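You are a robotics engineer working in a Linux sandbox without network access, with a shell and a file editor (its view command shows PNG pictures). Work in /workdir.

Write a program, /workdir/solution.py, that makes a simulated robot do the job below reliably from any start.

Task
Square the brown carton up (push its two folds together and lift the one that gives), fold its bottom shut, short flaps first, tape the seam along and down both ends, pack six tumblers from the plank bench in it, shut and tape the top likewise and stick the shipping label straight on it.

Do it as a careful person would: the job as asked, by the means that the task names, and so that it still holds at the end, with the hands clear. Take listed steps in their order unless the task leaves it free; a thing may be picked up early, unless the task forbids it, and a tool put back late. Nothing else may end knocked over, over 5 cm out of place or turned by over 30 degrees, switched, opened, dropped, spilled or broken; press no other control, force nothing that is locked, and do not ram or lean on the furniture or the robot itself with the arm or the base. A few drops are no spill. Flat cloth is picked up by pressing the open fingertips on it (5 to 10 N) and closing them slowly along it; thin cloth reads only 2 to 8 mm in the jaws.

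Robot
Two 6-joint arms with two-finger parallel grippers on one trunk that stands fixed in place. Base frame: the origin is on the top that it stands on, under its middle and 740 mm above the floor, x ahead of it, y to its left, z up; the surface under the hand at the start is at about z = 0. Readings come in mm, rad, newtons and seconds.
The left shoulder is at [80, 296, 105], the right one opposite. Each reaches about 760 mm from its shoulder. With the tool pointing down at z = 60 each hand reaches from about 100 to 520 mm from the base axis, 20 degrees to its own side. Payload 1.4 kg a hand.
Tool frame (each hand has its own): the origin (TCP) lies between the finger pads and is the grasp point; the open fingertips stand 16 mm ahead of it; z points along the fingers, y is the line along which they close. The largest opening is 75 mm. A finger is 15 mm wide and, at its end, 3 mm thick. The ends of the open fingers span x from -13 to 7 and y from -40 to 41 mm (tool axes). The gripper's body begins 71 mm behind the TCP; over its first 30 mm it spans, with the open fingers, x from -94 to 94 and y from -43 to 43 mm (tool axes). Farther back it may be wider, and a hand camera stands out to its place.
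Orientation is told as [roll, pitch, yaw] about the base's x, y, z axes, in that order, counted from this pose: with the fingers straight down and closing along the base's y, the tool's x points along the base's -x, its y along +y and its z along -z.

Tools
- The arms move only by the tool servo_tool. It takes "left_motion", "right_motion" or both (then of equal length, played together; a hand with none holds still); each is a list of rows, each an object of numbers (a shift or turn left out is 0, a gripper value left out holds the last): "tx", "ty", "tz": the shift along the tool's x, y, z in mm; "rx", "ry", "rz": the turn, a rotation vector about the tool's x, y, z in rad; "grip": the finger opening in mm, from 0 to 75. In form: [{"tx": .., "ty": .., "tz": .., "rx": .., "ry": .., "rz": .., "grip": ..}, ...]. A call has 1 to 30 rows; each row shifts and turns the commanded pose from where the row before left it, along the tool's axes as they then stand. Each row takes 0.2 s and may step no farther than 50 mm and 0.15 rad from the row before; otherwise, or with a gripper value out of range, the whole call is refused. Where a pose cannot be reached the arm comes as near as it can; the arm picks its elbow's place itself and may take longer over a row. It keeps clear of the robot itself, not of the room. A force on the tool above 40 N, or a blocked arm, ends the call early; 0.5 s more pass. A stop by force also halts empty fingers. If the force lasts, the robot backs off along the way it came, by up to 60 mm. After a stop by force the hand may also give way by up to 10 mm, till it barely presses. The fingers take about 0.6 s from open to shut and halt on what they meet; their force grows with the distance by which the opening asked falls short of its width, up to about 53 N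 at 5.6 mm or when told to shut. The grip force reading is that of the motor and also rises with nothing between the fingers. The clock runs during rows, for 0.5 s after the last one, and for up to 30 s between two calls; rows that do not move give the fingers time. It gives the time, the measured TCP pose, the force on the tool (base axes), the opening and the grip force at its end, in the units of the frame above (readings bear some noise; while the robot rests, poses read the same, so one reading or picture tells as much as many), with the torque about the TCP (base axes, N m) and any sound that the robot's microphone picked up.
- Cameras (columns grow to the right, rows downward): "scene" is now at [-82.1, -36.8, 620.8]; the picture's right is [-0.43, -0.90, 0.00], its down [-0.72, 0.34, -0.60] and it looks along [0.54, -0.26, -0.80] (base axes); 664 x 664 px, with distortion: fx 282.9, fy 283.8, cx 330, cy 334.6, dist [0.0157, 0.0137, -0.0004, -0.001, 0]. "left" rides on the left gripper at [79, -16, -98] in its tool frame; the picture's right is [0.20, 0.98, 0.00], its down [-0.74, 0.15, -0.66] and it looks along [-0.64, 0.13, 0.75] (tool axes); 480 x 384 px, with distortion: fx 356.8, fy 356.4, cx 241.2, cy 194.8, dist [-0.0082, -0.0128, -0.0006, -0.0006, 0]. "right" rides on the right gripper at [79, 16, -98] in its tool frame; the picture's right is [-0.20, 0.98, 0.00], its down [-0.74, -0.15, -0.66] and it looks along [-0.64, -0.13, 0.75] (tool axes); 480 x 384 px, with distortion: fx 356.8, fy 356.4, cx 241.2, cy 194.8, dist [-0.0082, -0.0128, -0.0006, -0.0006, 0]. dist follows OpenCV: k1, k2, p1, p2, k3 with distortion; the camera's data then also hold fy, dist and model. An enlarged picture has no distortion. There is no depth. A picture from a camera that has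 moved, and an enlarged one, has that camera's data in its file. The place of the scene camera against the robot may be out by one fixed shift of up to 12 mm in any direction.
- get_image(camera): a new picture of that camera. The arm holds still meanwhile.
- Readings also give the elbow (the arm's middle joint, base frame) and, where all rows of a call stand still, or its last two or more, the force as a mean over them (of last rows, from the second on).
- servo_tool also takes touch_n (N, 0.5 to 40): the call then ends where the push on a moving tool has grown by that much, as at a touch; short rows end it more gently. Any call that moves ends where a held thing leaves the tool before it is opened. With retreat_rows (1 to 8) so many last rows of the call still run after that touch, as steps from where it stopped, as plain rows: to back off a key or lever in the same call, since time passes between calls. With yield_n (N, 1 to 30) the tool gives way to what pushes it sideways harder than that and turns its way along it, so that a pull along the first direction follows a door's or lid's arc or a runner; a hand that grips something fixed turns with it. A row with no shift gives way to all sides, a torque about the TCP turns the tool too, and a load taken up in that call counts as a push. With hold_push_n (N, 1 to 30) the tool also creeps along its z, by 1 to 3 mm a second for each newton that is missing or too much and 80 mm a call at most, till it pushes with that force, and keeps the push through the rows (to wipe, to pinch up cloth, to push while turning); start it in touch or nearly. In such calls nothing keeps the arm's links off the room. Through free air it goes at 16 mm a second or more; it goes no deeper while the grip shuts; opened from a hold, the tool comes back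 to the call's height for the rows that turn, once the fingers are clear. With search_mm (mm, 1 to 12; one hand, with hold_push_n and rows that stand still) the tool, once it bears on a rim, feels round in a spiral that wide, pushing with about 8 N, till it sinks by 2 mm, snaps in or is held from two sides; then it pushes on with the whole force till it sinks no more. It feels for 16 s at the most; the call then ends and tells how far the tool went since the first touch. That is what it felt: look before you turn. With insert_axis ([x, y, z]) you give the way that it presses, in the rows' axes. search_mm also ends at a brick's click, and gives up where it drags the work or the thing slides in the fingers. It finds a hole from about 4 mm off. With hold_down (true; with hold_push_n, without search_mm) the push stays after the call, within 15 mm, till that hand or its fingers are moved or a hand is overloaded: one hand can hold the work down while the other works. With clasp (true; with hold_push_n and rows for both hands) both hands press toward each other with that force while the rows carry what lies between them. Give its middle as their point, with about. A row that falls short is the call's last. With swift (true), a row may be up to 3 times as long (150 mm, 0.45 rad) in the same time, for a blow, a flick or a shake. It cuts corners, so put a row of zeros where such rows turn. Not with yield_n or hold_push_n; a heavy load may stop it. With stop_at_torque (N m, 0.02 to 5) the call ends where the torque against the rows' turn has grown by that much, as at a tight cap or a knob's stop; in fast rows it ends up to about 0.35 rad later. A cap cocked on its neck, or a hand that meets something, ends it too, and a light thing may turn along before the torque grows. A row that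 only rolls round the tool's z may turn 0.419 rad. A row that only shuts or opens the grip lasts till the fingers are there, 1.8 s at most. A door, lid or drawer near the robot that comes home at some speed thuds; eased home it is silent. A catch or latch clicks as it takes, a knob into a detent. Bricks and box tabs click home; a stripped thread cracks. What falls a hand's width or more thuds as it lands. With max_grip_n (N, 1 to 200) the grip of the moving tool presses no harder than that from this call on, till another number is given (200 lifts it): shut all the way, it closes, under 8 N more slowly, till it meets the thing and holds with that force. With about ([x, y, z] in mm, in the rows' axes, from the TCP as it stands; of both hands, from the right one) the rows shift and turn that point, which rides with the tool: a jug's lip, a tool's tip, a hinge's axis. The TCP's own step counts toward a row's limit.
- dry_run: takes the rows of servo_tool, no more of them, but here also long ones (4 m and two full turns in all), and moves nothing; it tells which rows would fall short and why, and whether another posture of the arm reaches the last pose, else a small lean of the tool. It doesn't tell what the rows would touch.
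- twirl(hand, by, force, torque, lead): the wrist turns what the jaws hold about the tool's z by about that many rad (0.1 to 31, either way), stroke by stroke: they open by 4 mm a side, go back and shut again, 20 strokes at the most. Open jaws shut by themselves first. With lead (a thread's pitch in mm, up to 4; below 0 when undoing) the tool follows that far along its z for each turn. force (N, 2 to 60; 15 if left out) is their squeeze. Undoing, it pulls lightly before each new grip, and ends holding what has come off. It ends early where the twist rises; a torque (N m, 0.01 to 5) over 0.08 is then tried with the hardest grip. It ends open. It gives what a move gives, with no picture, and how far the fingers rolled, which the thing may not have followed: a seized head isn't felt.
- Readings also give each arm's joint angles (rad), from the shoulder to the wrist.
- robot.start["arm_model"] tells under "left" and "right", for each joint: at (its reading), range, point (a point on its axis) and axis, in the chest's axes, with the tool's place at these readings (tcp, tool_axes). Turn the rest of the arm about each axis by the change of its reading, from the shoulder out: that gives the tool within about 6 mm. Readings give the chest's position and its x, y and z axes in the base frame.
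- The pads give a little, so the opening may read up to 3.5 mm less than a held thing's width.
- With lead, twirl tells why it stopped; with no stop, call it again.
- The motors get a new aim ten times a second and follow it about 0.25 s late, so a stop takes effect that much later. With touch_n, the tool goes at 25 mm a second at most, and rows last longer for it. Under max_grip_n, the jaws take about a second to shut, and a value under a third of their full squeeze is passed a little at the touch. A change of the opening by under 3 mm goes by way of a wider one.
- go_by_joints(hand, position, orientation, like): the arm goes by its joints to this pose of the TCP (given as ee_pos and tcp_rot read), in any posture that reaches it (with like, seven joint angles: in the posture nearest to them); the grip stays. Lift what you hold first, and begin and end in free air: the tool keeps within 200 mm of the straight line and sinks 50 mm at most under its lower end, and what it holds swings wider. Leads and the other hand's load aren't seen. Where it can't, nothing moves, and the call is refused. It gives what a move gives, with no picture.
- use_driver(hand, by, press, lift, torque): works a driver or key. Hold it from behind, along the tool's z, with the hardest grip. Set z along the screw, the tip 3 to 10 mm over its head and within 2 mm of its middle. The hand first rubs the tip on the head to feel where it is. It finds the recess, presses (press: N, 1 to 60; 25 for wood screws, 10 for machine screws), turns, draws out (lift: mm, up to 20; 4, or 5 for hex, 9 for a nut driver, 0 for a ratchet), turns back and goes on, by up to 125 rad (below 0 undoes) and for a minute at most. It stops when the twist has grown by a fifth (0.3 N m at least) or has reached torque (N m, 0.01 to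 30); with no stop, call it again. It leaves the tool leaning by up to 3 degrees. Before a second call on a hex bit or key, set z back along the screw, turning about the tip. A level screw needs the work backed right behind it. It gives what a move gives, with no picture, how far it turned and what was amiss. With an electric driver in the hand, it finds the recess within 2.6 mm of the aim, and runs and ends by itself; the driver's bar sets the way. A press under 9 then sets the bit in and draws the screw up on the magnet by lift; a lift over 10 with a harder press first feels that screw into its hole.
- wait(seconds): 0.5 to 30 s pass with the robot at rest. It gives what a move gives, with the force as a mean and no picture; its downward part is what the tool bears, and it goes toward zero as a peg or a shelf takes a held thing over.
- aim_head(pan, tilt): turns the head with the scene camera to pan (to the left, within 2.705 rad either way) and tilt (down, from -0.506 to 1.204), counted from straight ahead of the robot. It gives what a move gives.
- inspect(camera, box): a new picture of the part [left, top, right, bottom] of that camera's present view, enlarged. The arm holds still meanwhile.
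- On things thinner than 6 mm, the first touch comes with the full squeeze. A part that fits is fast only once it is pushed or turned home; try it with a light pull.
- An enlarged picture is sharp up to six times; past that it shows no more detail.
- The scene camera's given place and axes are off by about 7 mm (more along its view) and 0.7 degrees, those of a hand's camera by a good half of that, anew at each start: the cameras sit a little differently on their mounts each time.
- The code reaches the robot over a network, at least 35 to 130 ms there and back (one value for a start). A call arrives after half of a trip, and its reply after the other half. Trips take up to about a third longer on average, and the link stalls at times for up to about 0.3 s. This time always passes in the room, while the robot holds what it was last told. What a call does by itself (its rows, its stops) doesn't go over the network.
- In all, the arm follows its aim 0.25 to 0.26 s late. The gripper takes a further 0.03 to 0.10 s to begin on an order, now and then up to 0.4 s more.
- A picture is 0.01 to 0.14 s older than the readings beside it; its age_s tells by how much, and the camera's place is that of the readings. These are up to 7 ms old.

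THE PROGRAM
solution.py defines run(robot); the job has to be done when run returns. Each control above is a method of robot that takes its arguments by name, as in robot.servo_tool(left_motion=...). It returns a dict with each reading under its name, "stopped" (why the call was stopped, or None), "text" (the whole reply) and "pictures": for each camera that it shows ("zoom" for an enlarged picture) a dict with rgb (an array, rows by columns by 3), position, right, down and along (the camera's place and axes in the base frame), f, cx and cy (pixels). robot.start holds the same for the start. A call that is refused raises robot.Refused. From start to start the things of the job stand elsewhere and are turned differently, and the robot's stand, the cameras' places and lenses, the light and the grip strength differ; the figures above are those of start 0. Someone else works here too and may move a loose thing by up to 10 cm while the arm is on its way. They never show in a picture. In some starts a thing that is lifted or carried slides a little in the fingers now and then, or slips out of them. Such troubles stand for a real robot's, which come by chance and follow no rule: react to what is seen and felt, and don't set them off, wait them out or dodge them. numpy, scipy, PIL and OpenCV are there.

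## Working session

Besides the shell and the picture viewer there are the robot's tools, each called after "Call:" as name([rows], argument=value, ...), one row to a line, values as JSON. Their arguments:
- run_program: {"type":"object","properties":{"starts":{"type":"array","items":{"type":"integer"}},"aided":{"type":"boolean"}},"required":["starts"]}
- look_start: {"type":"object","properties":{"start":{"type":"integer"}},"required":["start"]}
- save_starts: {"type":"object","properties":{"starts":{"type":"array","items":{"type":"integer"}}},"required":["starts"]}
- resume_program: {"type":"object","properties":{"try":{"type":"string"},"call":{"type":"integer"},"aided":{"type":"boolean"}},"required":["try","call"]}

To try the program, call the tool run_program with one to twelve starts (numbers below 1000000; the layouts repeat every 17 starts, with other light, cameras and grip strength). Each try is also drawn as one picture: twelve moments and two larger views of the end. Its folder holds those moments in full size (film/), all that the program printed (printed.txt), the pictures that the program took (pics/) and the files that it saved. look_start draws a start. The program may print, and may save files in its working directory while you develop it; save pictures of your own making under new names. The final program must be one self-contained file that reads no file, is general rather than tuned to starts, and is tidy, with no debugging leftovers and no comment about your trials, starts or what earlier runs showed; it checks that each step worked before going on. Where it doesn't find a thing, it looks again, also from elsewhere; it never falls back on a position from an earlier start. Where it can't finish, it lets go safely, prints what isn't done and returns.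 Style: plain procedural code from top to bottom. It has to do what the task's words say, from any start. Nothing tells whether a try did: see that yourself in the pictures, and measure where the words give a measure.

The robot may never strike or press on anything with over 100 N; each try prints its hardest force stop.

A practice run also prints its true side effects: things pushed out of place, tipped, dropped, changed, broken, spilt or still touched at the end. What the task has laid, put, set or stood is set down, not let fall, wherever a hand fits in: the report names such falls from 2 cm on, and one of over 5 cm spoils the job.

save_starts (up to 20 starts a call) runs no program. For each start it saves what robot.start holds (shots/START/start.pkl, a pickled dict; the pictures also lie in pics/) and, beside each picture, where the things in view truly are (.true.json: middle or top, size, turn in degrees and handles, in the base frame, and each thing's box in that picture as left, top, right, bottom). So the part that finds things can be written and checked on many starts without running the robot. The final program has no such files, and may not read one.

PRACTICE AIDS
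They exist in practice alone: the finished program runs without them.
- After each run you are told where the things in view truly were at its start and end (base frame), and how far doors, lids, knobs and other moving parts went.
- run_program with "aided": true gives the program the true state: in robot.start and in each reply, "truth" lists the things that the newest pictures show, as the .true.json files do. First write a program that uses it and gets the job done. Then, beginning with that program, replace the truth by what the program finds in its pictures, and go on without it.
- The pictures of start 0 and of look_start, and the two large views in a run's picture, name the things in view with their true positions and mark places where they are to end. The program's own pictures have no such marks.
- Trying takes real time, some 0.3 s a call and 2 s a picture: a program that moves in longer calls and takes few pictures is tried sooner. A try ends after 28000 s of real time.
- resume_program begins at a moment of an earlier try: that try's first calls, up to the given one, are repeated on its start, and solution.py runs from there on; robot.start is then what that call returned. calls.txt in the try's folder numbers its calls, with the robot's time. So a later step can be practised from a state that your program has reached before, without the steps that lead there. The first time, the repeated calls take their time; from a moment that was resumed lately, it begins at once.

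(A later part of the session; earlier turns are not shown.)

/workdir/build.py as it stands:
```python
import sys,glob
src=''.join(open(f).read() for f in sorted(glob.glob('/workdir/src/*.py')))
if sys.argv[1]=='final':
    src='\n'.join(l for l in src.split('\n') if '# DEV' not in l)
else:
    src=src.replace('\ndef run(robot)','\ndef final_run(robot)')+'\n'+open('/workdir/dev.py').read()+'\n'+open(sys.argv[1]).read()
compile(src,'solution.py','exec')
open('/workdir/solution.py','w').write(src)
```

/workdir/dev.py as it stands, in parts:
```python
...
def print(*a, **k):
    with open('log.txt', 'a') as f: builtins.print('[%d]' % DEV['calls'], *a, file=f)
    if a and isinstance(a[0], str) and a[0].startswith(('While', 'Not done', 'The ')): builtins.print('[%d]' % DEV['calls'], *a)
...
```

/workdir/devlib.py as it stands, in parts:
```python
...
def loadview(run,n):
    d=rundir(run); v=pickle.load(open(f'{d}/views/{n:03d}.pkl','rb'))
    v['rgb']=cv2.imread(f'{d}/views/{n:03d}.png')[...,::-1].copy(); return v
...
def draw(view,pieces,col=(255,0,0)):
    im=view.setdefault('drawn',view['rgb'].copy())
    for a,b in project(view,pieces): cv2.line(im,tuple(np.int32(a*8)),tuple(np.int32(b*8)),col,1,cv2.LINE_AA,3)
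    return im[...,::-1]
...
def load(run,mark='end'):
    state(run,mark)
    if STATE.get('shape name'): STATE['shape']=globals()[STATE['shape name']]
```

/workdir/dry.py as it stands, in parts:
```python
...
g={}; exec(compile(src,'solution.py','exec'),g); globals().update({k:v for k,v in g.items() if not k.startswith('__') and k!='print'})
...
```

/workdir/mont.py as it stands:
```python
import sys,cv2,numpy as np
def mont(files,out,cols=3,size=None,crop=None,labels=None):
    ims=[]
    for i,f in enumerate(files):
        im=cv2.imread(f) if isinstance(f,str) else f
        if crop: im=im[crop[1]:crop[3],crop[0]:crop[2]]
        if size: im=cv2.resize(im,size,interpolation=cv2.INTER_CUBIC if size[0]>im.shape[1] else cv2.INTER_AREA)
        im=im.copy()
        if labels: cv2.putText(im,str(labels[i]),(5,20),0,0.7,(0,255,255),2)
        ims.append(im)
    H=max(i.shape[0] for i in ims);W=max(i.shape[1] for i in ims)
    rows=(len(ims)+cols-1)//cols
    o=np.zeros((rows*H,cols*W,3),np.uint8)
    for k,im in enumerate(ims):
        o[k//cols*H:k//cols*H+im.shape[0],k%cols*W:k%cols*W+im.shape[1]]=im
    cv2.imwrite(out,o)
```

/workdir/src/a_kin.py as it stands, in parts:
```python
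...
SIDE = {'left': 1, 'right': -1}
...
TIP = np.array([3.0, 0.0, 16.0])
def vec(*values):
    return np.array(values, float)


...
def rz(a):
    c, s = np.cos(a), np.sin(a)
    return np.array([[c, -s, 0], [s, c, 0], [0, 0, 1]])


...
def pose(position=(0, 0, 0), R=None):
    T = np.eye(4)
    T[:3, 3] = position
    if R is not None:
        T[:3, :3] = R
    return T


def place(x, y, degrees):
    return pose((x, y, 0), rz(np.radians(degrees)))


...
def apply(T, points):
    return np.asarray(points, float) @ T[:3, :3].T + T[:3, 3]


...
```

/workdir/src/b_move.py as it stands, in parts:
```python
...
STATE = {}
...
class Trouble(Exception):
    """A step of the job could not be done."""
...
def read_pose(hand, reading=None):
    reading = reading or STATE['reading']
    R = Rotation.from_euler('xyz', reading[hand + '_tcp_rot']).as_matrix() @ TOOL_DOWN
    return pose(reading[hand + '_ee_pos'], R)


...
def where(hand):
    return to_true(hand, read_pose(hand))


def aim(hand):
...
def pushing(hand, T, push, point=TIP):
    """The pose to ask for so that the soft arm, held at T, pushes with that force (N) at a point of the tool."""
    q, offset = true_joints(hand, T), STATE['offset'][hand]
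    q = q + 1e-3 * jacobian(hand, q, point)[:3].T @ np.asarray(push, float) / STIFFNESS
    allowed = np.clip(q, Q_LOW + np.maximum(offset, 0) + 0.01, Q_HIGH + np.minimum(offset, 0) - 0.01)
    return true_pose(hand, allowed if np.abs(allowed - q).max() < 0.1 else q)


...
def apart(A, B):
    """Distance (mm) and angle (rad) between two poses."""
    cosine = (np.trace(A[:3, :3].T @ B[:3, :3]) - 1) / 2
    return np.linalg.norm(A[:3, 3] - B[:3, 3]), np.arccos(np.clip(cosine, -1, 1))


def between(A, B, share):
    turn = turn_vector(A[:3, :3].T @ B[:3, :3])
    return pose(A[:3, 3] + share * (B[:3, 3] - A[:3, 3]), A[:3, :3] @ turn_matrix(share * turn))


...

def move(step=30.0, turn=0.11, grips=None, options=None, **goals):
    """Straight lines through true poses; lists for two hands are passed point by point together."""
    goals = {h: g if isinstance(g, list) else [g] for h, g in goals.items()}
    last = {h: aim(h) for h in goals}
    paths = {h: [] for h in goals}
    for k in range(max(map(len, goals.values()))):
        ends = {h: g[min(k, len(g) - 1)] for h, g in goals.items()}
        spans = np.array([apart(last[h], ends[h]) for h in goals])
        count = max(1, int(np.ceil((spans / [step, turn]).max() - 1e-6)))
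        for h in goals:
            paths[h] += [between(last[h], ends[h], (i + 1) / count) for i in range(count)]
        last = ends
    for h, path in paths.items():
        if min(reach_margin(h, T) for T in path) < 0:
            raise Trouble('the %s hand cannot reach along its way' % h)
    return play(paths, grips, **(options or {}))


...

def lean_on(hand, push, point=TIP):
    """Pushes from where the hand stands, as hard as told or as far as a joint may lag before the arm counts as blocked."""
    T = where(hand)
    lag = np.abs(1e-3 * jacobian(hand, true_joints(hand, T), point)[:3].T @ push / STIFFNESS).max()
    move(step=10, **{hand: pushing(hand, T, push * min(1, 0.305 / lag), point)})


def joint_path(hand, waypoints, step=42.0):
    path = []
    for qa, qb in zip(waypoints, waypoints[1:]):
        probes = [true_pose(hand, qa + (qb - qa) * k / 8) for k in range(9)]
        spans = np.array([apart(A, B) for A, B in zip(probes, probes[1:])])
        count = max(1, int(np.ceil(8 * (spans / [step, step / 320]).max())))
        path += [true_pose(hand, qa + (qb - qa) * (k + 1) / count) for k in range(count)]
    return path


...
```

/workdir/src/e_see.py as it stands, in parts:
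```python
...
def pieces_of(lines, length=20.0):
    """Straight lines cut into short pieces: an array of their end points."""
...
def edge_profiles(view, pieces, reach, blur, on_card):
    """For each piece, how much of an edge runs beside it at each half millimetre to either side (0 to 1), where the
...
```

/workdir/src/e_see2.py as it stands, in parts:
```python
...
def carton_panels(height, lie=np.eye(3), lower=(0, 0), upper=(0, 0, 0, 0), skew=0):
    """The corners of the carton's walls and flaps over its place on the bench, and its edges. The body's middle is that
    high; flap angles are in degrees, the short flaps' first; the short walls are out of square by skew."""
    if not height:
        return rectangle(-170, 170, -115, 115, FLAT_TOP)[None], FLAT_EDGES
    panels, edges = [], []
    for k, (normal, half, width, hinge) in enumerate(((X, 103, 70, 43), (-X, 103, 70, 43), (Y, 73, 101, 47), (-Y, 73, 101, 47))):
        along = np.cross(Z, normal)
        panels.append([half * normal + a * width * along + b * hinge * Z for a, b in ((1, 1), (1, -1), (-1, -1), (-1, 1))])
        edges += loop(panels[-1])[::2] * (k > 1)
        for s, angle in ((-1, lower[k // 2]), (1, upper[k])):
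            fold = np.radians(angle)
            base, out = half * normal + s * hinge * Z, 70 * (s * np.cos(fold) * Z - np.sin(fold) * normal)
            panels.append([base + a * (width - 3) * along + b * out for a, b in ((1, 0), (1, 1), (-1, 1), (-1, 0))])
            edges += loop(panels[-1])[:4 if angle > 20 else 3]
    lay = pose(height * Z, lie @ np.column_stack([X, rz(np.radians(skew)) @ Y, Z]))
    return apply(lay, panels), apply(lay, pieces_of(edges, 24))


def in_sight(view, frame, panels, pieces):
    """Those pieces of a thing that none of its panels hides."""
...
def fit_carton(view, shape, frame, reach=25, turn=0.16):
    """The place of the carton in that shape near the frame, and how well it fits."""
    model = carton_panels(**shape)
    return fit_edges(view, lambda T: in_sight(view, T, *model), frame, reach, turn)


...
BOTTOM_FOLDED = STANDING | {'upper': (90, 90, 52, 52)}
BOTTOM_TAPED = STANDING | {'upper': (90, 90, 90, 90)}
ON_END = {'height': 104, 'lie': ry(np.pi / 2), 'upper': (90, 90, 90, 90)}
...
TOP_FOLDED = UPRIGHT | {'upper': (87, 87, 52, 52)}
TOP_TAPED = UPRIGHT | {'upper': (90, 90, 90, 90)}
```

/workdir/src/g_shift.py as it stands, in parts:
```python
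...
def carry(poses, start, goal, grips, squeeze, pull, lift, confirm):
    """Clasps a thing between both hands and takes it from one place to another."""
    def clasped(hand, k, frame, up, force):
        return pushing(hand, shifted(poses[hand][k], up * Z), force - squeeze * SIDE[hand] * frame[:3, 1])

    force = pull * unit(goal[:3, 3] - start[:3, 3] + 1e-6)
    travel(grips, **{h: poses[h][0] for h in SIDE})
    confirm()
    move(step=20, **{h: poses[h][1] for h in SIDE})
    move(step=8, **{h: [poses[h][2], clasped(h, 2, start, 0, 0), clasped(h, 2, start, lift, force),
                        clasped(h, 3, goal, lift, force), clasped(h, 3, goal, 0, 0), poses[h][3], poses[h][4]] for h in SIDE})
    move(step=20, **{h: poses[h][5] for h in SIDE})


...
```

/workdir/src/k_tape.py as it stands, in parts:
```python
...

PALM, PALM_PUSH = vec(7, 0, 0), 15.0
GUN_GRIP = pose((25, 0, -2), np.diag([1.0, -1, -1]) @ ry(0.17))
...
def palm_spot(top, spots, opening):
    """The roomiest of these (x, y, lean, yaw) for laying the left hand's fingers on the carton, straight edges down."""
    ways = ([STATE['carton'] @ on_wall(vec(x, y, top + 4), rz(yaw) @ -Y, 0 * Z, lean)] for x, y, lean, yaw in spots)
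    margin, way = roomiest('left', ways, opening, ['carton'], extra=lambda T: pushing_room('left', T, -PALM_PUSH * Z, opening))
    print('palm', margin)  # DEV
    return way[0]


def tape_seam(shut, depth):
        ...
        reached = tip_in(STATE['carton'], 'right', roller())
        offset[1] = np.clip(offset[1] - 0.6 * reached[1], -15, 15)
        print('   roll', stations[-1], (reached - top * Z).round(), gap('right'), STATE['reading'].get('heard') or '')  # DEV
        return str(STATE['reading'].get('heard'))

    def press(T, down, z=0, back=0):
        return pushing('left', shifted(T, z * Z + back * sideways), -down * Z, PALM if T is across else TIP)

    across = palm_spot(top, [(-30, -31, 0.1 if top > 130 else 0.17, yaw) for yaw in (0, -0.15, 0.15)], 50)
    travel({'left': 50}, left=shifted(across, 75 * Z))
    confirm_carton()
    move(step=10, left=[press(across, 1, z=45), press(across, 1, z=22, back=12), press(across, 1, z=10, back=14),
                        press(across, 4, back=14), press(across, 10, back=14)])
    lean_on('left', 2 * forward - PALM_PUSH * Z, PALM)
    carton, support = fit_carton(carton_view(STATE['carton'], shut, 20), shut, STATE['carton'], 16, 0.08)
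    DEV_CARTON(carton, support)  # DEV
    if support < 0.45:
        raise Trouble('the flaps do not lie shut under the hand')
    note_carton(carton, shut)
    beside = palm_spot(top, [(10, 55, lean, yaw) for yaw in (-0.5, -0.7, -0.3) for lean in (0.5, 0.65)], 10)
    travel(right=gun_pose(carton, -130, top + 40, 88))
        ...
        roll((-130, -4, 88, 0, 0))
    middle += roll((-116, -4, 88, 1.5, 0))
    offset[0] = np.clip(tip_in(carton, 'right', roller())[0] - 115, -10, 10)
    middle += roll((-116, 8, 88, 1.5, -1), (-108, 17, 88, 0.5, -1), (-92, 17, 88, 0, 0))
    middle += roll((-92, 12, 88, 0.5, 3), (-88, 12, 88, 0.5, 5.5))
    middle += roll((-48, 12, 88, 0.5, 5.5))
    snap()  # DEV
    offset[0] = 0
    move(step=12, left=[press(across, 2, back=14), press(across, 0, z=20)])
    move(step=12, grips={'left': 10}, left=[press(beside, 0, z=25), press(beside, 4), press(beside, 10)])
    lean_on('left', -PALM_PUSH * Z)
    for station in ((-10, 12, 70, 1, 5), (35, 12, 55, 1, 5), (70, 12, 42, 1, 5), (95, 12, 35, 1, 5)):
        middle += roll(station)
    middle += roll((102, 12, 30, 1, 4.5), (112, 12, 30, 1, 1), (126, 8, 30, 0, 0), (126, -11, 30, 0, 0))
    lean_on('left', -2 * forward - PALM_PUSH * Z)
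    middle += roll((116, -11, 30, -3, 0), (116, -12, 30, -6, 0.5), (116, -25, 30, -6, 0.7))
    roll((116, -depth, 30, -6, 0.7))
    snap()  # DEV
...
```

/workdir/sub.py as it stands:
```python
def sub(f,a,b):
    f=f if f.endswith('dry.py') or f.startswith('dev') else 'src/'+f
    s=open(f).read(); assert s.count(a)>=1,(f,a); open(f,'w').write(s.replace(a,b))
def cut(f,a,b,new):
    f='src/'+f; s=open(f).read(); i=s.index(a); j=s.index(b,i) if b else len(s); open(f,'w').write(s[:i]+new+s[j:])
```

```bash
cd /workdir; W=170 HIDE='take|tight|roll|tumblers' ./o 075_start2 262 312;  W=170 HIDE='take|tight|roll' ./o 075_start2 494 550; ls runs/075_start2/views/*.png | tail -22 | xargs -n1 basename | tr '\n' ' '
```

```text
/workdir/runs/075_start2
[262] C=([185,39,116.0],-169,90) I=([199,-31,156.0],-169)
[264] HEARD snap
[278] carton [192 -33] 11.1 [0.61 0.59 0.66 -2.5 ]
[278] C=([186,36,117.0],-169,90) I=([199,-35,156.0],-169)
[278] tape shows [np.float64(1.0), np.float64(1.0)]
[278] MARK tape_bottom clock 559.5 real 814 cpu 106
[278] clasp left 16 0.55 [22 37 37]
[278] clasp right 14 0.7 [37 37 37]
[280] confirm 0.67 0.64 1
[286] carton [174 -47] 6.5 [0.81 0.39 0.85 0 ]
[286] C=([169,26,104.0],-83,93) Ft=-1 I=([217,-40,100.0],-83) Kt=1
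[286] carry 19 4 margin 14
[288] confirm 0.83 0.82 1
[292] carton [187 -42] 8.2 [0.83 0.84 0 ]
[292] C=([178,30,104.0],-81,93) Ft=-1 I=([229,-35,100.0],-81) Kt=1
[292] clasp left 20 0.25 [22 37 37]
[292] clasp right 27 0.5 [37 37 30]
[294] confirm 0.82 0.82 0
[300] carton [197 -43] 2.7 [0.49 0.33 0.49 0 ]
[300] C=([264,31,50.0],3,91) Ft=-1 I=([268,-39,9.0],3) Kt=1 Lt=1
[302] carton [269 -39] 3.0 [0.27 0.27 0.39 0.3 0.9 0 ]
[302] C=([264,31,50.0],3,91) Ft=-1 I=([268,-39,9.0],3) Kt=1 Lt=1 Rt=0
[302] carry 77 7 margin 13
[304] confirm 0.93 0.88 3
[308] carton [194 -42] 10.6 [0.87 0.87 0 ]
[308] C=([179,28,50.0],11,91) Ft=1 I=([192,-41,9.0],11) Kt=2 Lt=1 Rt=0
[309] MARK turn_upright clock 664.6 real 985 cpu 153
/workdir/runs/075_start2
[494] carton [193 -32] 10.0 [0.72 0.3 0.72 0 ]
[494] C=([185,37,49.0],10,91) Ft=52 I=([197,-33,9.0],10) Kt=53
[494] flap 2 56 0.98
[494] flap 3 50 0.87
[494] flaps [87, 87, 56, 50]
[494] MARK fold_top clock 986.9 real 1549 cpu 191
[496] gun [89.81 -527.67] 14.31724522036041 0.6792452830188679
[498] confirm gun 0.89 [-0.3 0.4 0 ] 0.9
[502] palm 14.345669551339682
[504] confirm 0.66 0.72 6
[507] carton [198 -27] 9.4 0.83
[507] C=([185,42,47.0],9,89) Ft=87 Kt=90 Lt=90 Rt=90
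[507] palm 25
[510] gun sideways -0.25 0.48
[519] C=([185,42,47.0],9,89) Ft=87 Kt=90 Lt=90 Rt=90
[531] C=([185,44,47.0],8,89) Ft=90 Kt=90 Lt=90 Rt=90
[533] HEARD snap
[547] carton [196 -25] 8.3 [0.6 0.56 0.6 0 ]
[547] C=([186,43,49.0],8,90) Kt=90
[548] carton [199 -25] 8.1 [0.26 0.22 0.24 0.27 0.55 0 ]
[548] C=([186,43,49.0],8,90) Kt=90
[548] While taping the top: the carton is not to be seen in the shape that it should have
[548] ['tape_top', 'tape_shut', 'see_carton']
[548] MARK trouble2 clock 1111.2 real 1794 cpu 228
[550] C=([186,43,49.0],8,90) Kt=90
[550] MARK end clock 1111.2 real 1841 cpu 228
466.png 470.png 472.png 474.png 478.png 483.png 486.png 489.png 492.png 494.png 495.png 496.png 498.png 504.png 507.png 510.png 519.png 531.png 547.png 548.png 549.png 550.png 
```

```bash
cd /workdir; sed -n 80,182p src/f_look.py; grep -n "def edge_profiles" -B42 -A24 src/e_see.py | sed -n 1,75p; cat > t.py <<'E'
from devlib import *
load('075_start2','end')
ims=[]
for n,shape,fr in ((278,BOTTOM_TAPED,place(192,-33,11.1)),(547,TOP_TAPED,place(196,-25,8.3))):
    v=loadview('075_start2',n)
    P=in_sight(v,fr,*carton_panels(**shape))
    prof,us,_=edge_profiles(v,P,6,0.8,True); s=prof[:,8:17].max(1); u=us[:,8:17].max(1)
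    raw=v['rgb'][...,::-1].copy()
    draw(v,P[(s>0.5)],(0,255,0)); draw(v,P[(s<=0.5)&(u>0.5)],(255,0,0)); im=draw(v,P[(s<=0.5)&(u<=0.5)],(0,0,255))
    ims+=[im]
cv2.imwrite('v/a.png',np.hstack([cv2.resize(i,(600,int(600*i.shape[0]/i.shape[1]))) for i in ims]))
E
python3 t.py
```

```text
def flat_carton_in(view):
    for _, guess in flat_carton_guesses(view):
        close = look_at(corners(guess, (-190, 190), (-135, 135), (0,)))
        frame, support = max((fit_carton(close, FLAT, guess @ place(0, 0, turn)) for turn in (0, 180)), key=lambda fit: fit[1])
        if support > 0.7:
            return frame
    return None


def tumblers_on_bench(view):
    """The tumblers that are not packed yet, looked for tile by tile till all of them are beyond doubt."""
    grid, free = free_wood(view)
    tiles = [(x, x + 240, y, y + 270) for x in (-60, 180, 420) for y in (-540, -270, 0, 270)]
    known = list(STATE['tumblers'].values())
    usual, count, found = np.mean([vec(280, -50, 0)] + 9 * known, 0), 6 - len(STATE['packed']), []
    for x0, x1, y0, y1 in sorted(tiles, key=lambda t: np.hypot(t[0] + 120 - usual[0], t[2] + 135 - usual[1])):
        if not free[(grid[..., 0] > x0) & (grid[..., 0] < x1) & (grid[..., 1] > y0) & (grid[..., 1] < y1)].any():
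            continue
        close = look_at(corners(np.eye(4), (x0 - 25, x1 + 25), (y0 - 25, y1 + 25), (GLASS_HEIGHT,)))
        for score, spot in tumblers_in(close, (x0 - 4, x1 + 4, y0 - 4, y1 + 4)):
            if (x0 - 4 < spot[0] < x1 + 4 and y0 - 4 < spot[1] < y1 + 4 and all(np.hypot(*(spot - s)) > 30 for _, s in found)
                    and min(solid_distance(vec(*spot, 5), STATE['solids'][name]) for name in ('carton', 'feeder')) > 10):
                found.append((score + any(np.hypot(*(spot - s[:2])) < 10 for s in known), spot))
        if sum(score > 0.55 for score, _ in found) >= count:
            break
    return [spot for _, spot in sorted(found, key=lambda find: -find[0])[:count]] if len(found) >= count else None


def see_tumblers():
    spots = search('tumblers', tumblers_on_bench)
    for name in list(STATE['tumblers']):
        forget_tumbler(name)
    for k, spot in enumerate(spots):
        note_tumbler('tumbler %d' % k, spot)
    print('tumblers', np.round(spots).tolist())  # DEV


def see_gun():
    note_gun(search('tape gun', gun_in))


def see_label():
    note_label(search('label', label_in))


def carton_view(frame, shape, margin):
    points = carton_panels(**shape)[0].reshape(-1, 3)
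    return look_at(corners(frame, *zip(points.min(0) - [margin, margin, 0], points.max(0) + [margin, margin, 0])))


def see_carton(*expected):
    """Finds the carton in one of the expected (frame, shape) pairs, at first near them and then farther off, and gives
    its shape. Without any, it is expected as last noted."""
    expected = expected or [(STATE['carton'], STATE['shape'])]
    for margin, shifts in ((50, (0,)), (140, (-100, -50, 0, 50, 100))):
        view = carton_view(*expected[0], margin)
        fits = [(*fit_carton(view, shape, shifted(frame, (dx, dy, 0)), 32, 0.24), shape)
                for frame, shape in expected for dx in shifts for dy in shifts]
        frame, support, shape = max(fits, key=lambda fit: fit[1])
        skew = 0
        if shape is not FLAT and 'lower' not in shape:
            frame, support, skew = max(((*fit_carton(view, shape | {'skew': skew}, frame @ place(0, 0, -skew / 3), 8, 0), skew)
                                        for skew in (0, 2.5, -2.5, 5, -5, 8, -8)), key=lambda fit: fit[1] - abs(fit[2]) / 200)
        DEV_CARTON(frame, [round(f[1], 2) for f in fits[:4]] + [support, skew])  # DEV
        if support > 0.6:
            note_carton(frame, shape, skew)
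            STATE['carton view'] = view
            return shape
        park(*(h for h in SIDE if h not in STATE['holding']))
    raise Trouble('the carton is not to be seen in the shape that it should have')


def see_flaps(*flaps):
    """The angles of these upper flaps in the last picture of the carton."""
    shape = {'upper': (0, 0, 0, 0), 'skew': STATE['skew']} | STATE['shape']
    upper = flap_angles(STATE['carton view'], shape, STATE['carton'], flaps)['upper']
    print('flaps', upper)  # DEV
    return [upper[k] for k in flaps]


def confirm_carton():
    """With the hands beside it, makes sure that the carton still stands where it did."""
    frame, shape = STATE['carton'], STATE['shape'] | {'skew': STATE['skew']}
    view = carton_view(frame, shape, 20)
    seen, support = fit_carton(view, shape, frame, 14, 0)
    unmoved = edge_support(view, in_sight(view, frame, *carton_panels(**shape)))
    print('confirm', round(unmoved, 2), round(support, 2), round(apart(seen, frame)[0]))  # DEV
    if max(support, unmoved) < 0.45 or (apart(seen, frame)[0] > 9 and support > unmoved + 0.05):
        raise Trouble('the carton has been moved')


def survey():
    wall, leaflet = search('wall and leaflet', fixtures_in)
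    STATE['solids']['wall'] = solid(wall, (0, 200), (-2000, 2000), (-100, 1500))
    STATE['solids']['leaflet'] = solid(leaflet @ pose(R=ry(np.pi / 6)), (0, 170), (-210, 210), (0, 306))
    STATE['wood'] = free_wood(STATE['overview'])
    see_label()
    note_carton(search('carton', flat_carton_in), FLAT)
    see_tumblers()
    see_gun()
    STATE['homes'] = {'label': STATE['label'], 'gun': STATE['gun']}
76-    grid, light, warmth, _, inside = seen_from_above(view, (x0 - 30, x1 + 30, y0 - 30, y1 + 30), 1.0, rim)
77-    gold = np.where(inside, np.minimum(warmth, 1.3) + 0.5 * light, 0)
78-    ring, within = disc(22, 24), disc(15, 19)
79-    contrast = np.sort([mean_under(gold, ring[ring @ rz(a)[:, 0] > 22], 1) - mean_under(gold, within[
80-        within @ rz(a)[:, 0] > 0.96 * np.linalg.norm(within, axis=1)], 1) for a in np.arange(12) * np.pi / 6], axis=0)
81-    score = np.minimum(contrast[hidden:hidden + 4], 1).mean(0) * (mean_under((warmth < 0.85) & inside, disc(0, 18), 1) > 0.5)
82-    found = []
83-    for at in peaks(score, 6, 35):
84-        if score[at] > 0.36:
85-            near = np.maximum(score - 0.8 * score[at], 0) * (np.linalg.norm(grid - grid[at], axis=2) < 5)
86-            found.append((score[at], np.tensordot(near, grid[..., :2], 2) / near.sum()))
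87-    return found
88-
89-
90-# ---------------------------------------------------------------- fitting edges
91-
92-def pieces_of(lines, length=20.0):
93-    """Straight lines cut into short pieces: an array of their end points."""
94-    pieces = []
95-    for a, b in np.asarray(lines, float):
96-        cuts = np.linspace(a, b, 1 + max(1, round(np.linalg.norm(b - a) / length)))
97-        pieces += zip(cuts, cuts[1:])
98-    return np.array(pieces)
99-
100-
101-def loop(points):
102-    return list(zip(points, np.roll(points, -1, 0)))
103-
104-
105-def rectangle(x0, x1, y0, y1, z):
106-    return np.array([(x0, y0, z), (x1, y0, z), (x1, y1, z), (x0, y1, z)], float)
107-
108-
109-def card_colour(view):
110-    """Where the picture shows card, tape or wood, well away from the robot and whatever else is grey."""
111-    if 'card' not in view:
112-        light, warmth, _ = tones(view).transpose(2, 0, 1)
113-        grey = cv2.morphologyEx((warmth < 0.55).astype(np.uint8), cv2.MORPH_OPEN, np.ones((7, 7), np.uint8))
114-        view['card'] = 1 - cv2.dilate(grey, np.ones((9, 9), np.uint8))
115-    return view['card']
116-
117-
118:def edge_profiles(view, pieces, reach, blur, on_card):
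119-    """For each piece, how much of an edge runs beside it at each half millimetre to either side (0 to 1), where the
120-    picture can tell, and the step in pixels across it."""
121-    ends = project(view, pieces)
122-    along = ends[:, 1] - ends[:, 0]
123-    scale = 0.5 * view['K'][0, 0] / np.linalg.norm(pieces.mean(1) - view['T'][:3, 3], axis=1)
124-    across = along[:, ::-1] * [1, -1] * (scale / (np.linalg.norm(along, axis=1) + 1e-6))[:, None]
125-    offsets = np.arange(-2 * reach, 2 * reach + 1)
126-    uv = (ends[:, None, None, 0] + np.linspace(0.1, 0.9, 7)[:, None, None] * along[:, None, None]
127-          + offsets[:, None] * across[:, None, None]).astype(np.float32).reshape(-1, len(offsets), 2)
128-    usable = card_colour(view) if on_card else np.ones(view['rgb'].shape[:2], np.uint8)
129-    usable = cv2.remap(usable, uv, None, cv2.INTER_NEAREST).reshape(len(pieces), 7, -1).min(1)
130-    values = cv2.remap(tones(view), uv, None, cv2.INTER_LINEAR, borderMode=cv2.BORDER_REPLICATE)
131-    slope = gaussian_filter1d(values.reshape(len(pieces), 7, -1, 3), 2 * blur, axis=2, order=1) * 5 * blur
132-    strength = np.linalg.norm(np.median(slope, 1) * [1, 0.5, 0], axis=2)
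133-    return usable * strength ** 2 / (strength ** 2 + 0.07 ** 2), usable, across
134-
135-
136-def fit_edges(view, pieces_at, frame, reach=25, turn=0.16, on_card=True):
137-    """Slides and turns a thing on the bench till its edges lie on the picture's. pieces_at gives the edges in sight for
138-    a pose. Gives the pose and the share of them that the picture bears out."""
139-    for span, swing_by, blur in ((reach, turn, 1.6), (5, 0, 1.0), (2.5, 0, 0.7)):
140-        best = (-1, None)
141-        shifts = np.linspace(-span, span, 2 * max(7, round(span / 1.6)) + 1)
142-        tries = np.stack(np.meshgrid(shifts, shifts, np.linspace(-1, 1, 9) * min(0.04, span / 150)), -1).reshape(-1, 3)
```

View /workdir/v/a.png

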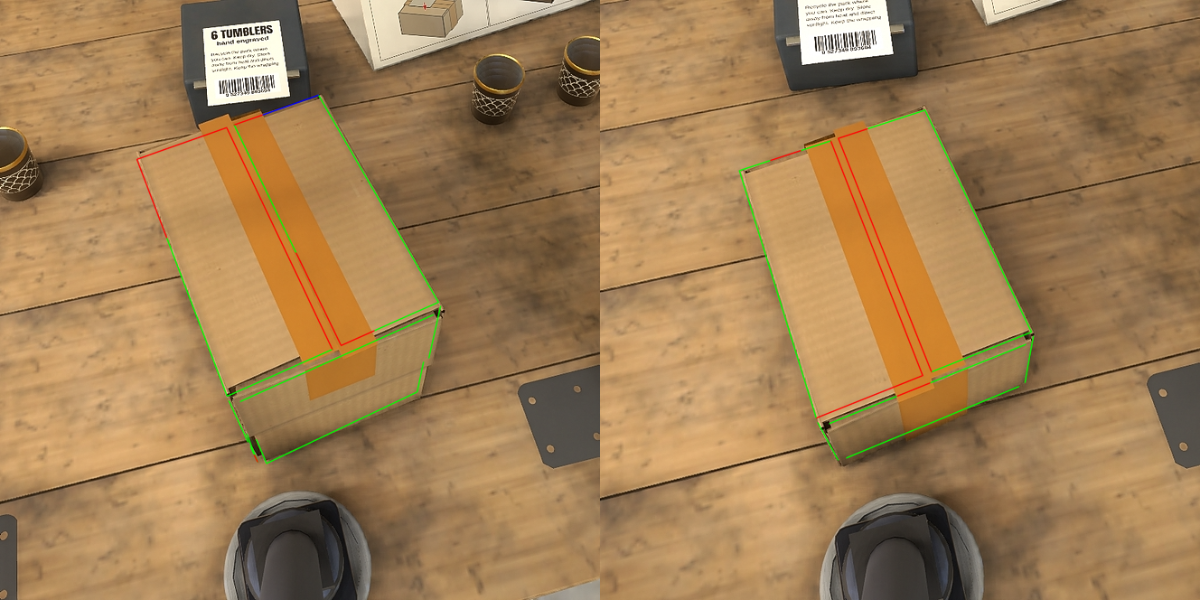

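```bash
cd /workdir; cat > t.py <<'E'
from sub import sub, cut
sub('e_see2.py','''    lay = pose(height * Z, lie @ np.column_stack([X, rz(np.radians(skew)) @ Y, Z]))
    return apply(lay, panels), apply(lay, pieces_of(edges, 24))''','''    pieces = pieces_of(edges, 24)
    under_tape = (min(upper) == 90) & (np.abs(pieces.mean(1)[:, 1]) < 24) & (pieces.mean(1)[:, 2] > 40)
    lay = pose(height * Z, lie @ np.column_stack([X, rz(np.radians(skew)) @ Y, Z]))
    return apply(lay, panels), apply(lay, pieces[~under_tape])''')
cut('b_move.py','def lean_on(','def joint_path','''def lean_on(hand, push, point=TIP):
    """Pushes from where the hand stands; less hard where the soft arm trails its aim so far that it counts as blocked."""
    T, resting = where(hand), read_pose(hand)
    for share in (1, 0.8, 0.6):
        try:
            return move(step=10, **{hand: pushing(hand, T, share * push, point)})
        except Trouble:
            if 'blocked' not in str(STATE['reading']['stopped']):
                raise
            STATE['command'][hand] = resting
    raise Trouble('the %s arm is blocked' % hand)


''')
sub('k_tape.py','PALM, PALM_PUSH = vec(7, 0, 0), 15.0','PALM, PALM_PUSH = vec(7, 0, 10), 13.0')
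sub('k_tape.py','''    across = palm_spot(top, [(-30, -31, 0.1 if top > 130 else 0.17, yaw) for yaw in (0, -0.15, 0.15)], 50)''',
'''    across = palm_spot(top, [(-44, -22, 0.1 if top > 130 else 0.17, -0.4)], 50)''')
sub('k_tape.py','''[press(across, 1, z=45), press(across, 1, z=22, back=12), press(across, 1, z=10, back=14),
                        press(across, 4, back=14), press(across, 10, back=14)])''','''[press(across, 1, z=45), press(across, 1, z=22, back=7), press(across, 1, z=10, back=9),
                        press(across, 4, back=9), press(across, 7, back=9)])''')
sub('k_tape.py','press(across, 2, back=14)','press(across, 2, back=9)')
sub('k_tape.py','press(beside, 4), press(beside, 10)','press(beside, 4), press(beside, 7)')
sub('g_shift.py','''    move(step=8, **{h: [poses[h][2], clasped(h, 2, start, 0, 0), clasped(h, 2, start, lift, force),
                        clasped(h, 3, goal, lift, force), clasped(h, 3, goal, 0, 0), poses[h][3], poses[h][4]] for h in SIDE})
''','''    ways = {h: [poses[h][2], clasped(h, 2, start, 0, 0), clasped(h, 2, start, lift, force),
                clasped(h, 3, goal, lift, force), clasped(h, 3, goal, 0, 0), poses[h][3], poses[h][4]] for h in SIDE}
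    move(step=8, unbroken=squeeze > 10, **ways)
''')
cut('b_move.py','def move(','    for h, path in paths.items():\n        if min(reach','''def move(step=30.0, turn=0.11, grips=None, options=None, unbroken=False, **goals):
    """Straight lines through true poses; lists for two hands are passed point by point together. An unbroken move takes
    longer steps where it wouldn't fit into one call."""
    goals = {h: g if isinstance(g, list) else [g] for h, g in goals.items()}
    legs = max(map(len, goals.values()))
    goals = {h: [aim(h)] + g + g[-1:] * (legs - len(g)) for h, g in goals.items()}
    spans = np.array([[apart(A, B) for A, B in zip(g, g[1:])] for g in goals.values()]).max(0)
    if unbroken:
        step = max(step, spans[:, 0].sum() / (29 - legs))
    counts = np.maximum(1, np.ceil((spans / [step, turn]).max(1) - 1e-6)).astype(int)
    paths = {h: [between(A, B, (i + 1) / count) for A, B, count in zip(g, g[1:], counts) for i in range(count)] for h, g in goals.items()}
''')
E
python3 t.py; grep -n "def move" -A18 src/b_move.py; grep -n "def roll_over" -B32 -A32 src/i_turn.py
cat > t.py <<'E'
from devlib import *
load('075_start2','end')
for n,shapes,fr in ((278,(BOTTOM_TAPED,BOTTOM_FOLDED),place(192,-33,11.1)),(547,(TOP_TAPED,TOP_FOLDED),place(196,-25,8.3)),(548,(TOP_TAPED,TOP_FOLDED),place(196,-25,8.3)),(494,(TOP_TAPED,TOP_FOLDED),place(196,-30,10)),(238,(BOTTOM_TAPED,BOTTOM_FOLDED),place(192,-33,11.1)),(507,(TOP_TAPED,TOP_FOLDED),place(196,-30,10)),(235,(BOTTOM_TAPED,BOTTOM_FOLDED),place(192,-33,11.1)),(504,(TOP_TAPED,TOP_FOLDED),place(196,-30,10)),(286,(ON_END,),place(180,-45,8))):
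    v=loadview('075_start2',n)
    print(n,[(lambda f:(f[0][:2,3].round(),round(f[1],2)))(fit_carton(v,s,fr,32,0.24)) for s in shapes])
E
python3 t.py
```

```text
158:def move(step=30.0, turn=0.11, grips=None, options=None, unbroken=False, **goals):
159-    """Straight lines through true poses; lists for two hands are passed point by point together. An unbroken move takes
160-    longer steps where it wouldn't fit into one call."""
161-    goals = {h: g if isinstance(g, list) else [g] for h, g in goals.items()}
162-    legs = max(map(len, goals.values()))
163-    goals = {h: [aim(h)] + g + g[-1:] * (legs - len(g)) for h, g in goals.items()}
164-    spans = np.array([[apart(A, B) for A, B in zip(g, g[1:])] for g in goals.values()]).max(0)
165-    if unbroken:
166-        step = max(step, spans[:, 0].sum() / (29 - legs))
167-    counts = np.maximum(1, np.ceil((spans / [step, turn]).max(1) - 1e-6)).astype(int)
168-    paths = {h: [between(A, B, (i + 1) / count) for A, B, count in zip(g, g[1:], counts) for i in range(count)] for h, g in goals.items()}
169-    for h, path in paths.items():
170-        if min(reach_margin(h, T) for T in path) < 0:
171-            raise Trouble('the %s hand cannot reach along its way' % h)
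172-    return play(paths, grips, **(options or {}))
173-
174-
175-def steer(hand, T, push=(0, 0, 0), lead=(0, 0, 0), within=5.0, rounds=2, axes=(1, 1, 1), step=10.0):
176-    """Brings the fingertips to a pose against what resists, aiming beyond it by what they fall short along the axes.
72-                print('   span', round(span() - flat_span), (tip() - fold).round())  # DEV
73-                if span() < flat_span - 12:
74-                    break
75-                move(step=8, left=stop(left_level, 0, 5), right=along_arc((26, 6, 0.5), (12, 5, 0.5), (3, 3, 0.5)))
76-        move(step=8, left=stop(left_level, 0, 5), right=[lifter((-165, tip()[1] + 1)), lifter((-185, level + 10))])
77-    else:
78-        raise Trouble('the fold does not give')
79-    move(step=8, left=stop(left_level, 1, 5), right=along_arc((50, 7, 0), (62, 6.5, -1), (75, 6, -2), (90, 6, -4), (100, 4, -8)))
80-    print('   at 100', (tip() - fold).round())  # DEV
81-    move(left=[shifted(stop(30), sheet[:3, :3] @ (25, 25, 0)), shifted(stop(90), sheet[:3, :3] @ (50, 45, 0))])
82-    swing(left=PARKED)
83-    move(step=8, right=along_arc((110, 2, -8), (120, 1, -8), (135, 2, -12)))
84-    print('   at 135', (tip() - fold).round())  # DEV
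85-    pause(2)
86-    move(step=8, right=along_arc((120, 0, -4), (105, 0, -2), (90, 0, 0)) + [lifter((-90, 170))])
87-
88-
89-def clasp_path(hand, spots, turns, inward, opening):
90-    """Poses that keep both fingertips on a wall while it turns, with the hand leaning where the arm has most room."""
91-    outline = hand_points(hand, opening)
92-    knots = [0, len(spots) // 2, len(spots) - 1]
93-    options = []
94-    for first in np.linspace(0.25, 0.75, 11):
95-        best = [max((min(room(hand, on_wall(spots[k] - back * inward, inward, turns[k] - first * turns[-1], lean), outline)
96-                         for back in (-15, 12)), lean) for lean in np.radians([15, 22, 30, 37])) for k in knots]
97-        options.append((min(best)[0], first, [lean for _, lean in best]))
98-    margin, first, leans = max(options)
99-    print('clasp', hand, round(margin), first, np.degrees(leans))  # DEV
100-    return [on_wall(spot, inward, turn - first * turns[-1], np.interp(k, knots, leans))
101-            for k, (spot, turn) in enumerate(zip(spots, turns))]
102-
103-
104:def roll_over(frame, half, goal):
105-    """Clasps the two walls that stand half from the middle along the frame's y, and tips the carton's top away from
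106-    the robot by a quarter turn, with its middle ending over the goal."""
107-    def beside(hand, centre):
108-        return raised(hand, on_wall(centre - (half + 25) * inward[hand], inward[hand], 0 * Z, 0.6), 70)
109-
110-    axis, carton = frame[:3, 1], STATE['carton']
111-    middle = apply(carton, STATE['shape']['height'] * Z)
112-    outline = apply(carton, carton_panels(**STATE['shape'])[0].reshape(-1, 3)) - middle
113-    shares = np.r_[0, np.linspace(0, 0.82, 8), 0.82, 1]
114-    lifts = np.r_[0, np.full(8, 18), 0, -3]
115-    centres = [vec(*(middle + share * (goal[:3, 3] - middle))[:2], lift - (outline @ turn_matrix(axis * np.pi / 2 * share)[2]).min())
116-               for share, lift in zip(shares, lifts)]
117-    turns = [axis * np.pi / 2 * min(share, 0.82) for share in shares]
118-    inward = {h: -SIDE[h] * axis for h in SIDE}
119-    across = [half * axis - (STATE['shape'] is TUBE) * ASKEW * turn_matrix(turn)[:, 2] for turn in turns]
120-    paths = {h: clasp_path(h, centres + SIDE[h] * np.array(across), turns, inward[h], 30) for h in SIDE}
121-    travel({h: 30 for h in SIDE}, **{h: beside(h, centres[0]) for h in SIDE})
122-    confirm_carton()
123-    move(**{h: shifted(paths[h][0], -12 * inward[h]) for h in SIDE})
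124-    pushes = np.r_[np.full(len(shares) - 1, 6), 3]
125-    held = {h: [pushing(h, T, push * inward[h] + 0.5 * Z) for T, push in zip(paths[h], pushes)] for h in SIDE}
126-    move(step=6, **{h: held[h][0] for h in SIDE})
127-    move(step=12, turn=0.07, **{h: held[h][1:] for h in SIDE})
128-    move(step=8, **{h: shifted(paths[h][-1], -12 * inward[h]) for h in SIDE})
129-    move(**{h: beside(h, centres[-1]) for h in SIDE})
130-
131-
132-def turn_by_flap(goal):
133-    """Holds an upright long flap of the standing carton and slides it round to the goal."""
134-    start, rim, options = STATE['carton'], 234, []
135-    for hand, side, along, tilt, roll, end in itertools.product(
136-            SIDE, (1, -1), (-70, 0, 70), (-0.7, -0.5, 0.5, 0.7), (0, np.pi), (goal, goal @ place(0, 0, 180))):
278 [(array([189., -34.]), np.float64(0.75)), (array([188., -34.]), np.float64(0.58))]
547 [(array([197., -25.]), np.float64(0.83)), (array([196., -26.]), np.float64(0.57))]
548 [(array([198., -25.]), np.float64(0.76)), (array([199., -25.]), np.float64(0.55))]
494 [(array([198., -31.]), np.float64(0.7)), (array([193., -33.]), np.float64(0.72))]
238 [(array([188., -31.]), np.float64(0.72)), (array([188., -31.]), np.float64(0.63))]
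507 [(array([197., -27.]), np.float64(0.83)), (array([196., -26.]), np.float64(0.62))]
235 [(array([190., -37.]), np.float64(0.7)), (array([191., -38.]), np.float64(0.73))]
504 [(array([198., -31.]), np.float64(0.71)), (array([198., -31.]), np.float64(0.74))]
286 [(array([174., -47.]), np.float64(0.84))]
```

```bash
cd /workdir; printf "def experiment(robot):\n    DEV['halt']=2; job()\n" > e.py; cp e.py e_full.py; python3 build.py e.py; timeout 500 ./dd 0 2 2>&1 | tail -12
```

```text
long flap left 25
== fold_top cpu 6 sim 60 
palm 14.3
palm 25
== tape_top cpu 4 sim 115 
gun from home 0.0 0.0
== return_gun cpu 0 sim 0 
label plan 14 [192. -40.] 10 right 50.0 1
label [  0. -26.] -0.0 [100.  76.]
== stick_label cpu 1 sim 67 lay_label.r.feeder=-33
slide feeder 14
== return_feeder cpu 0 sim 15 
```

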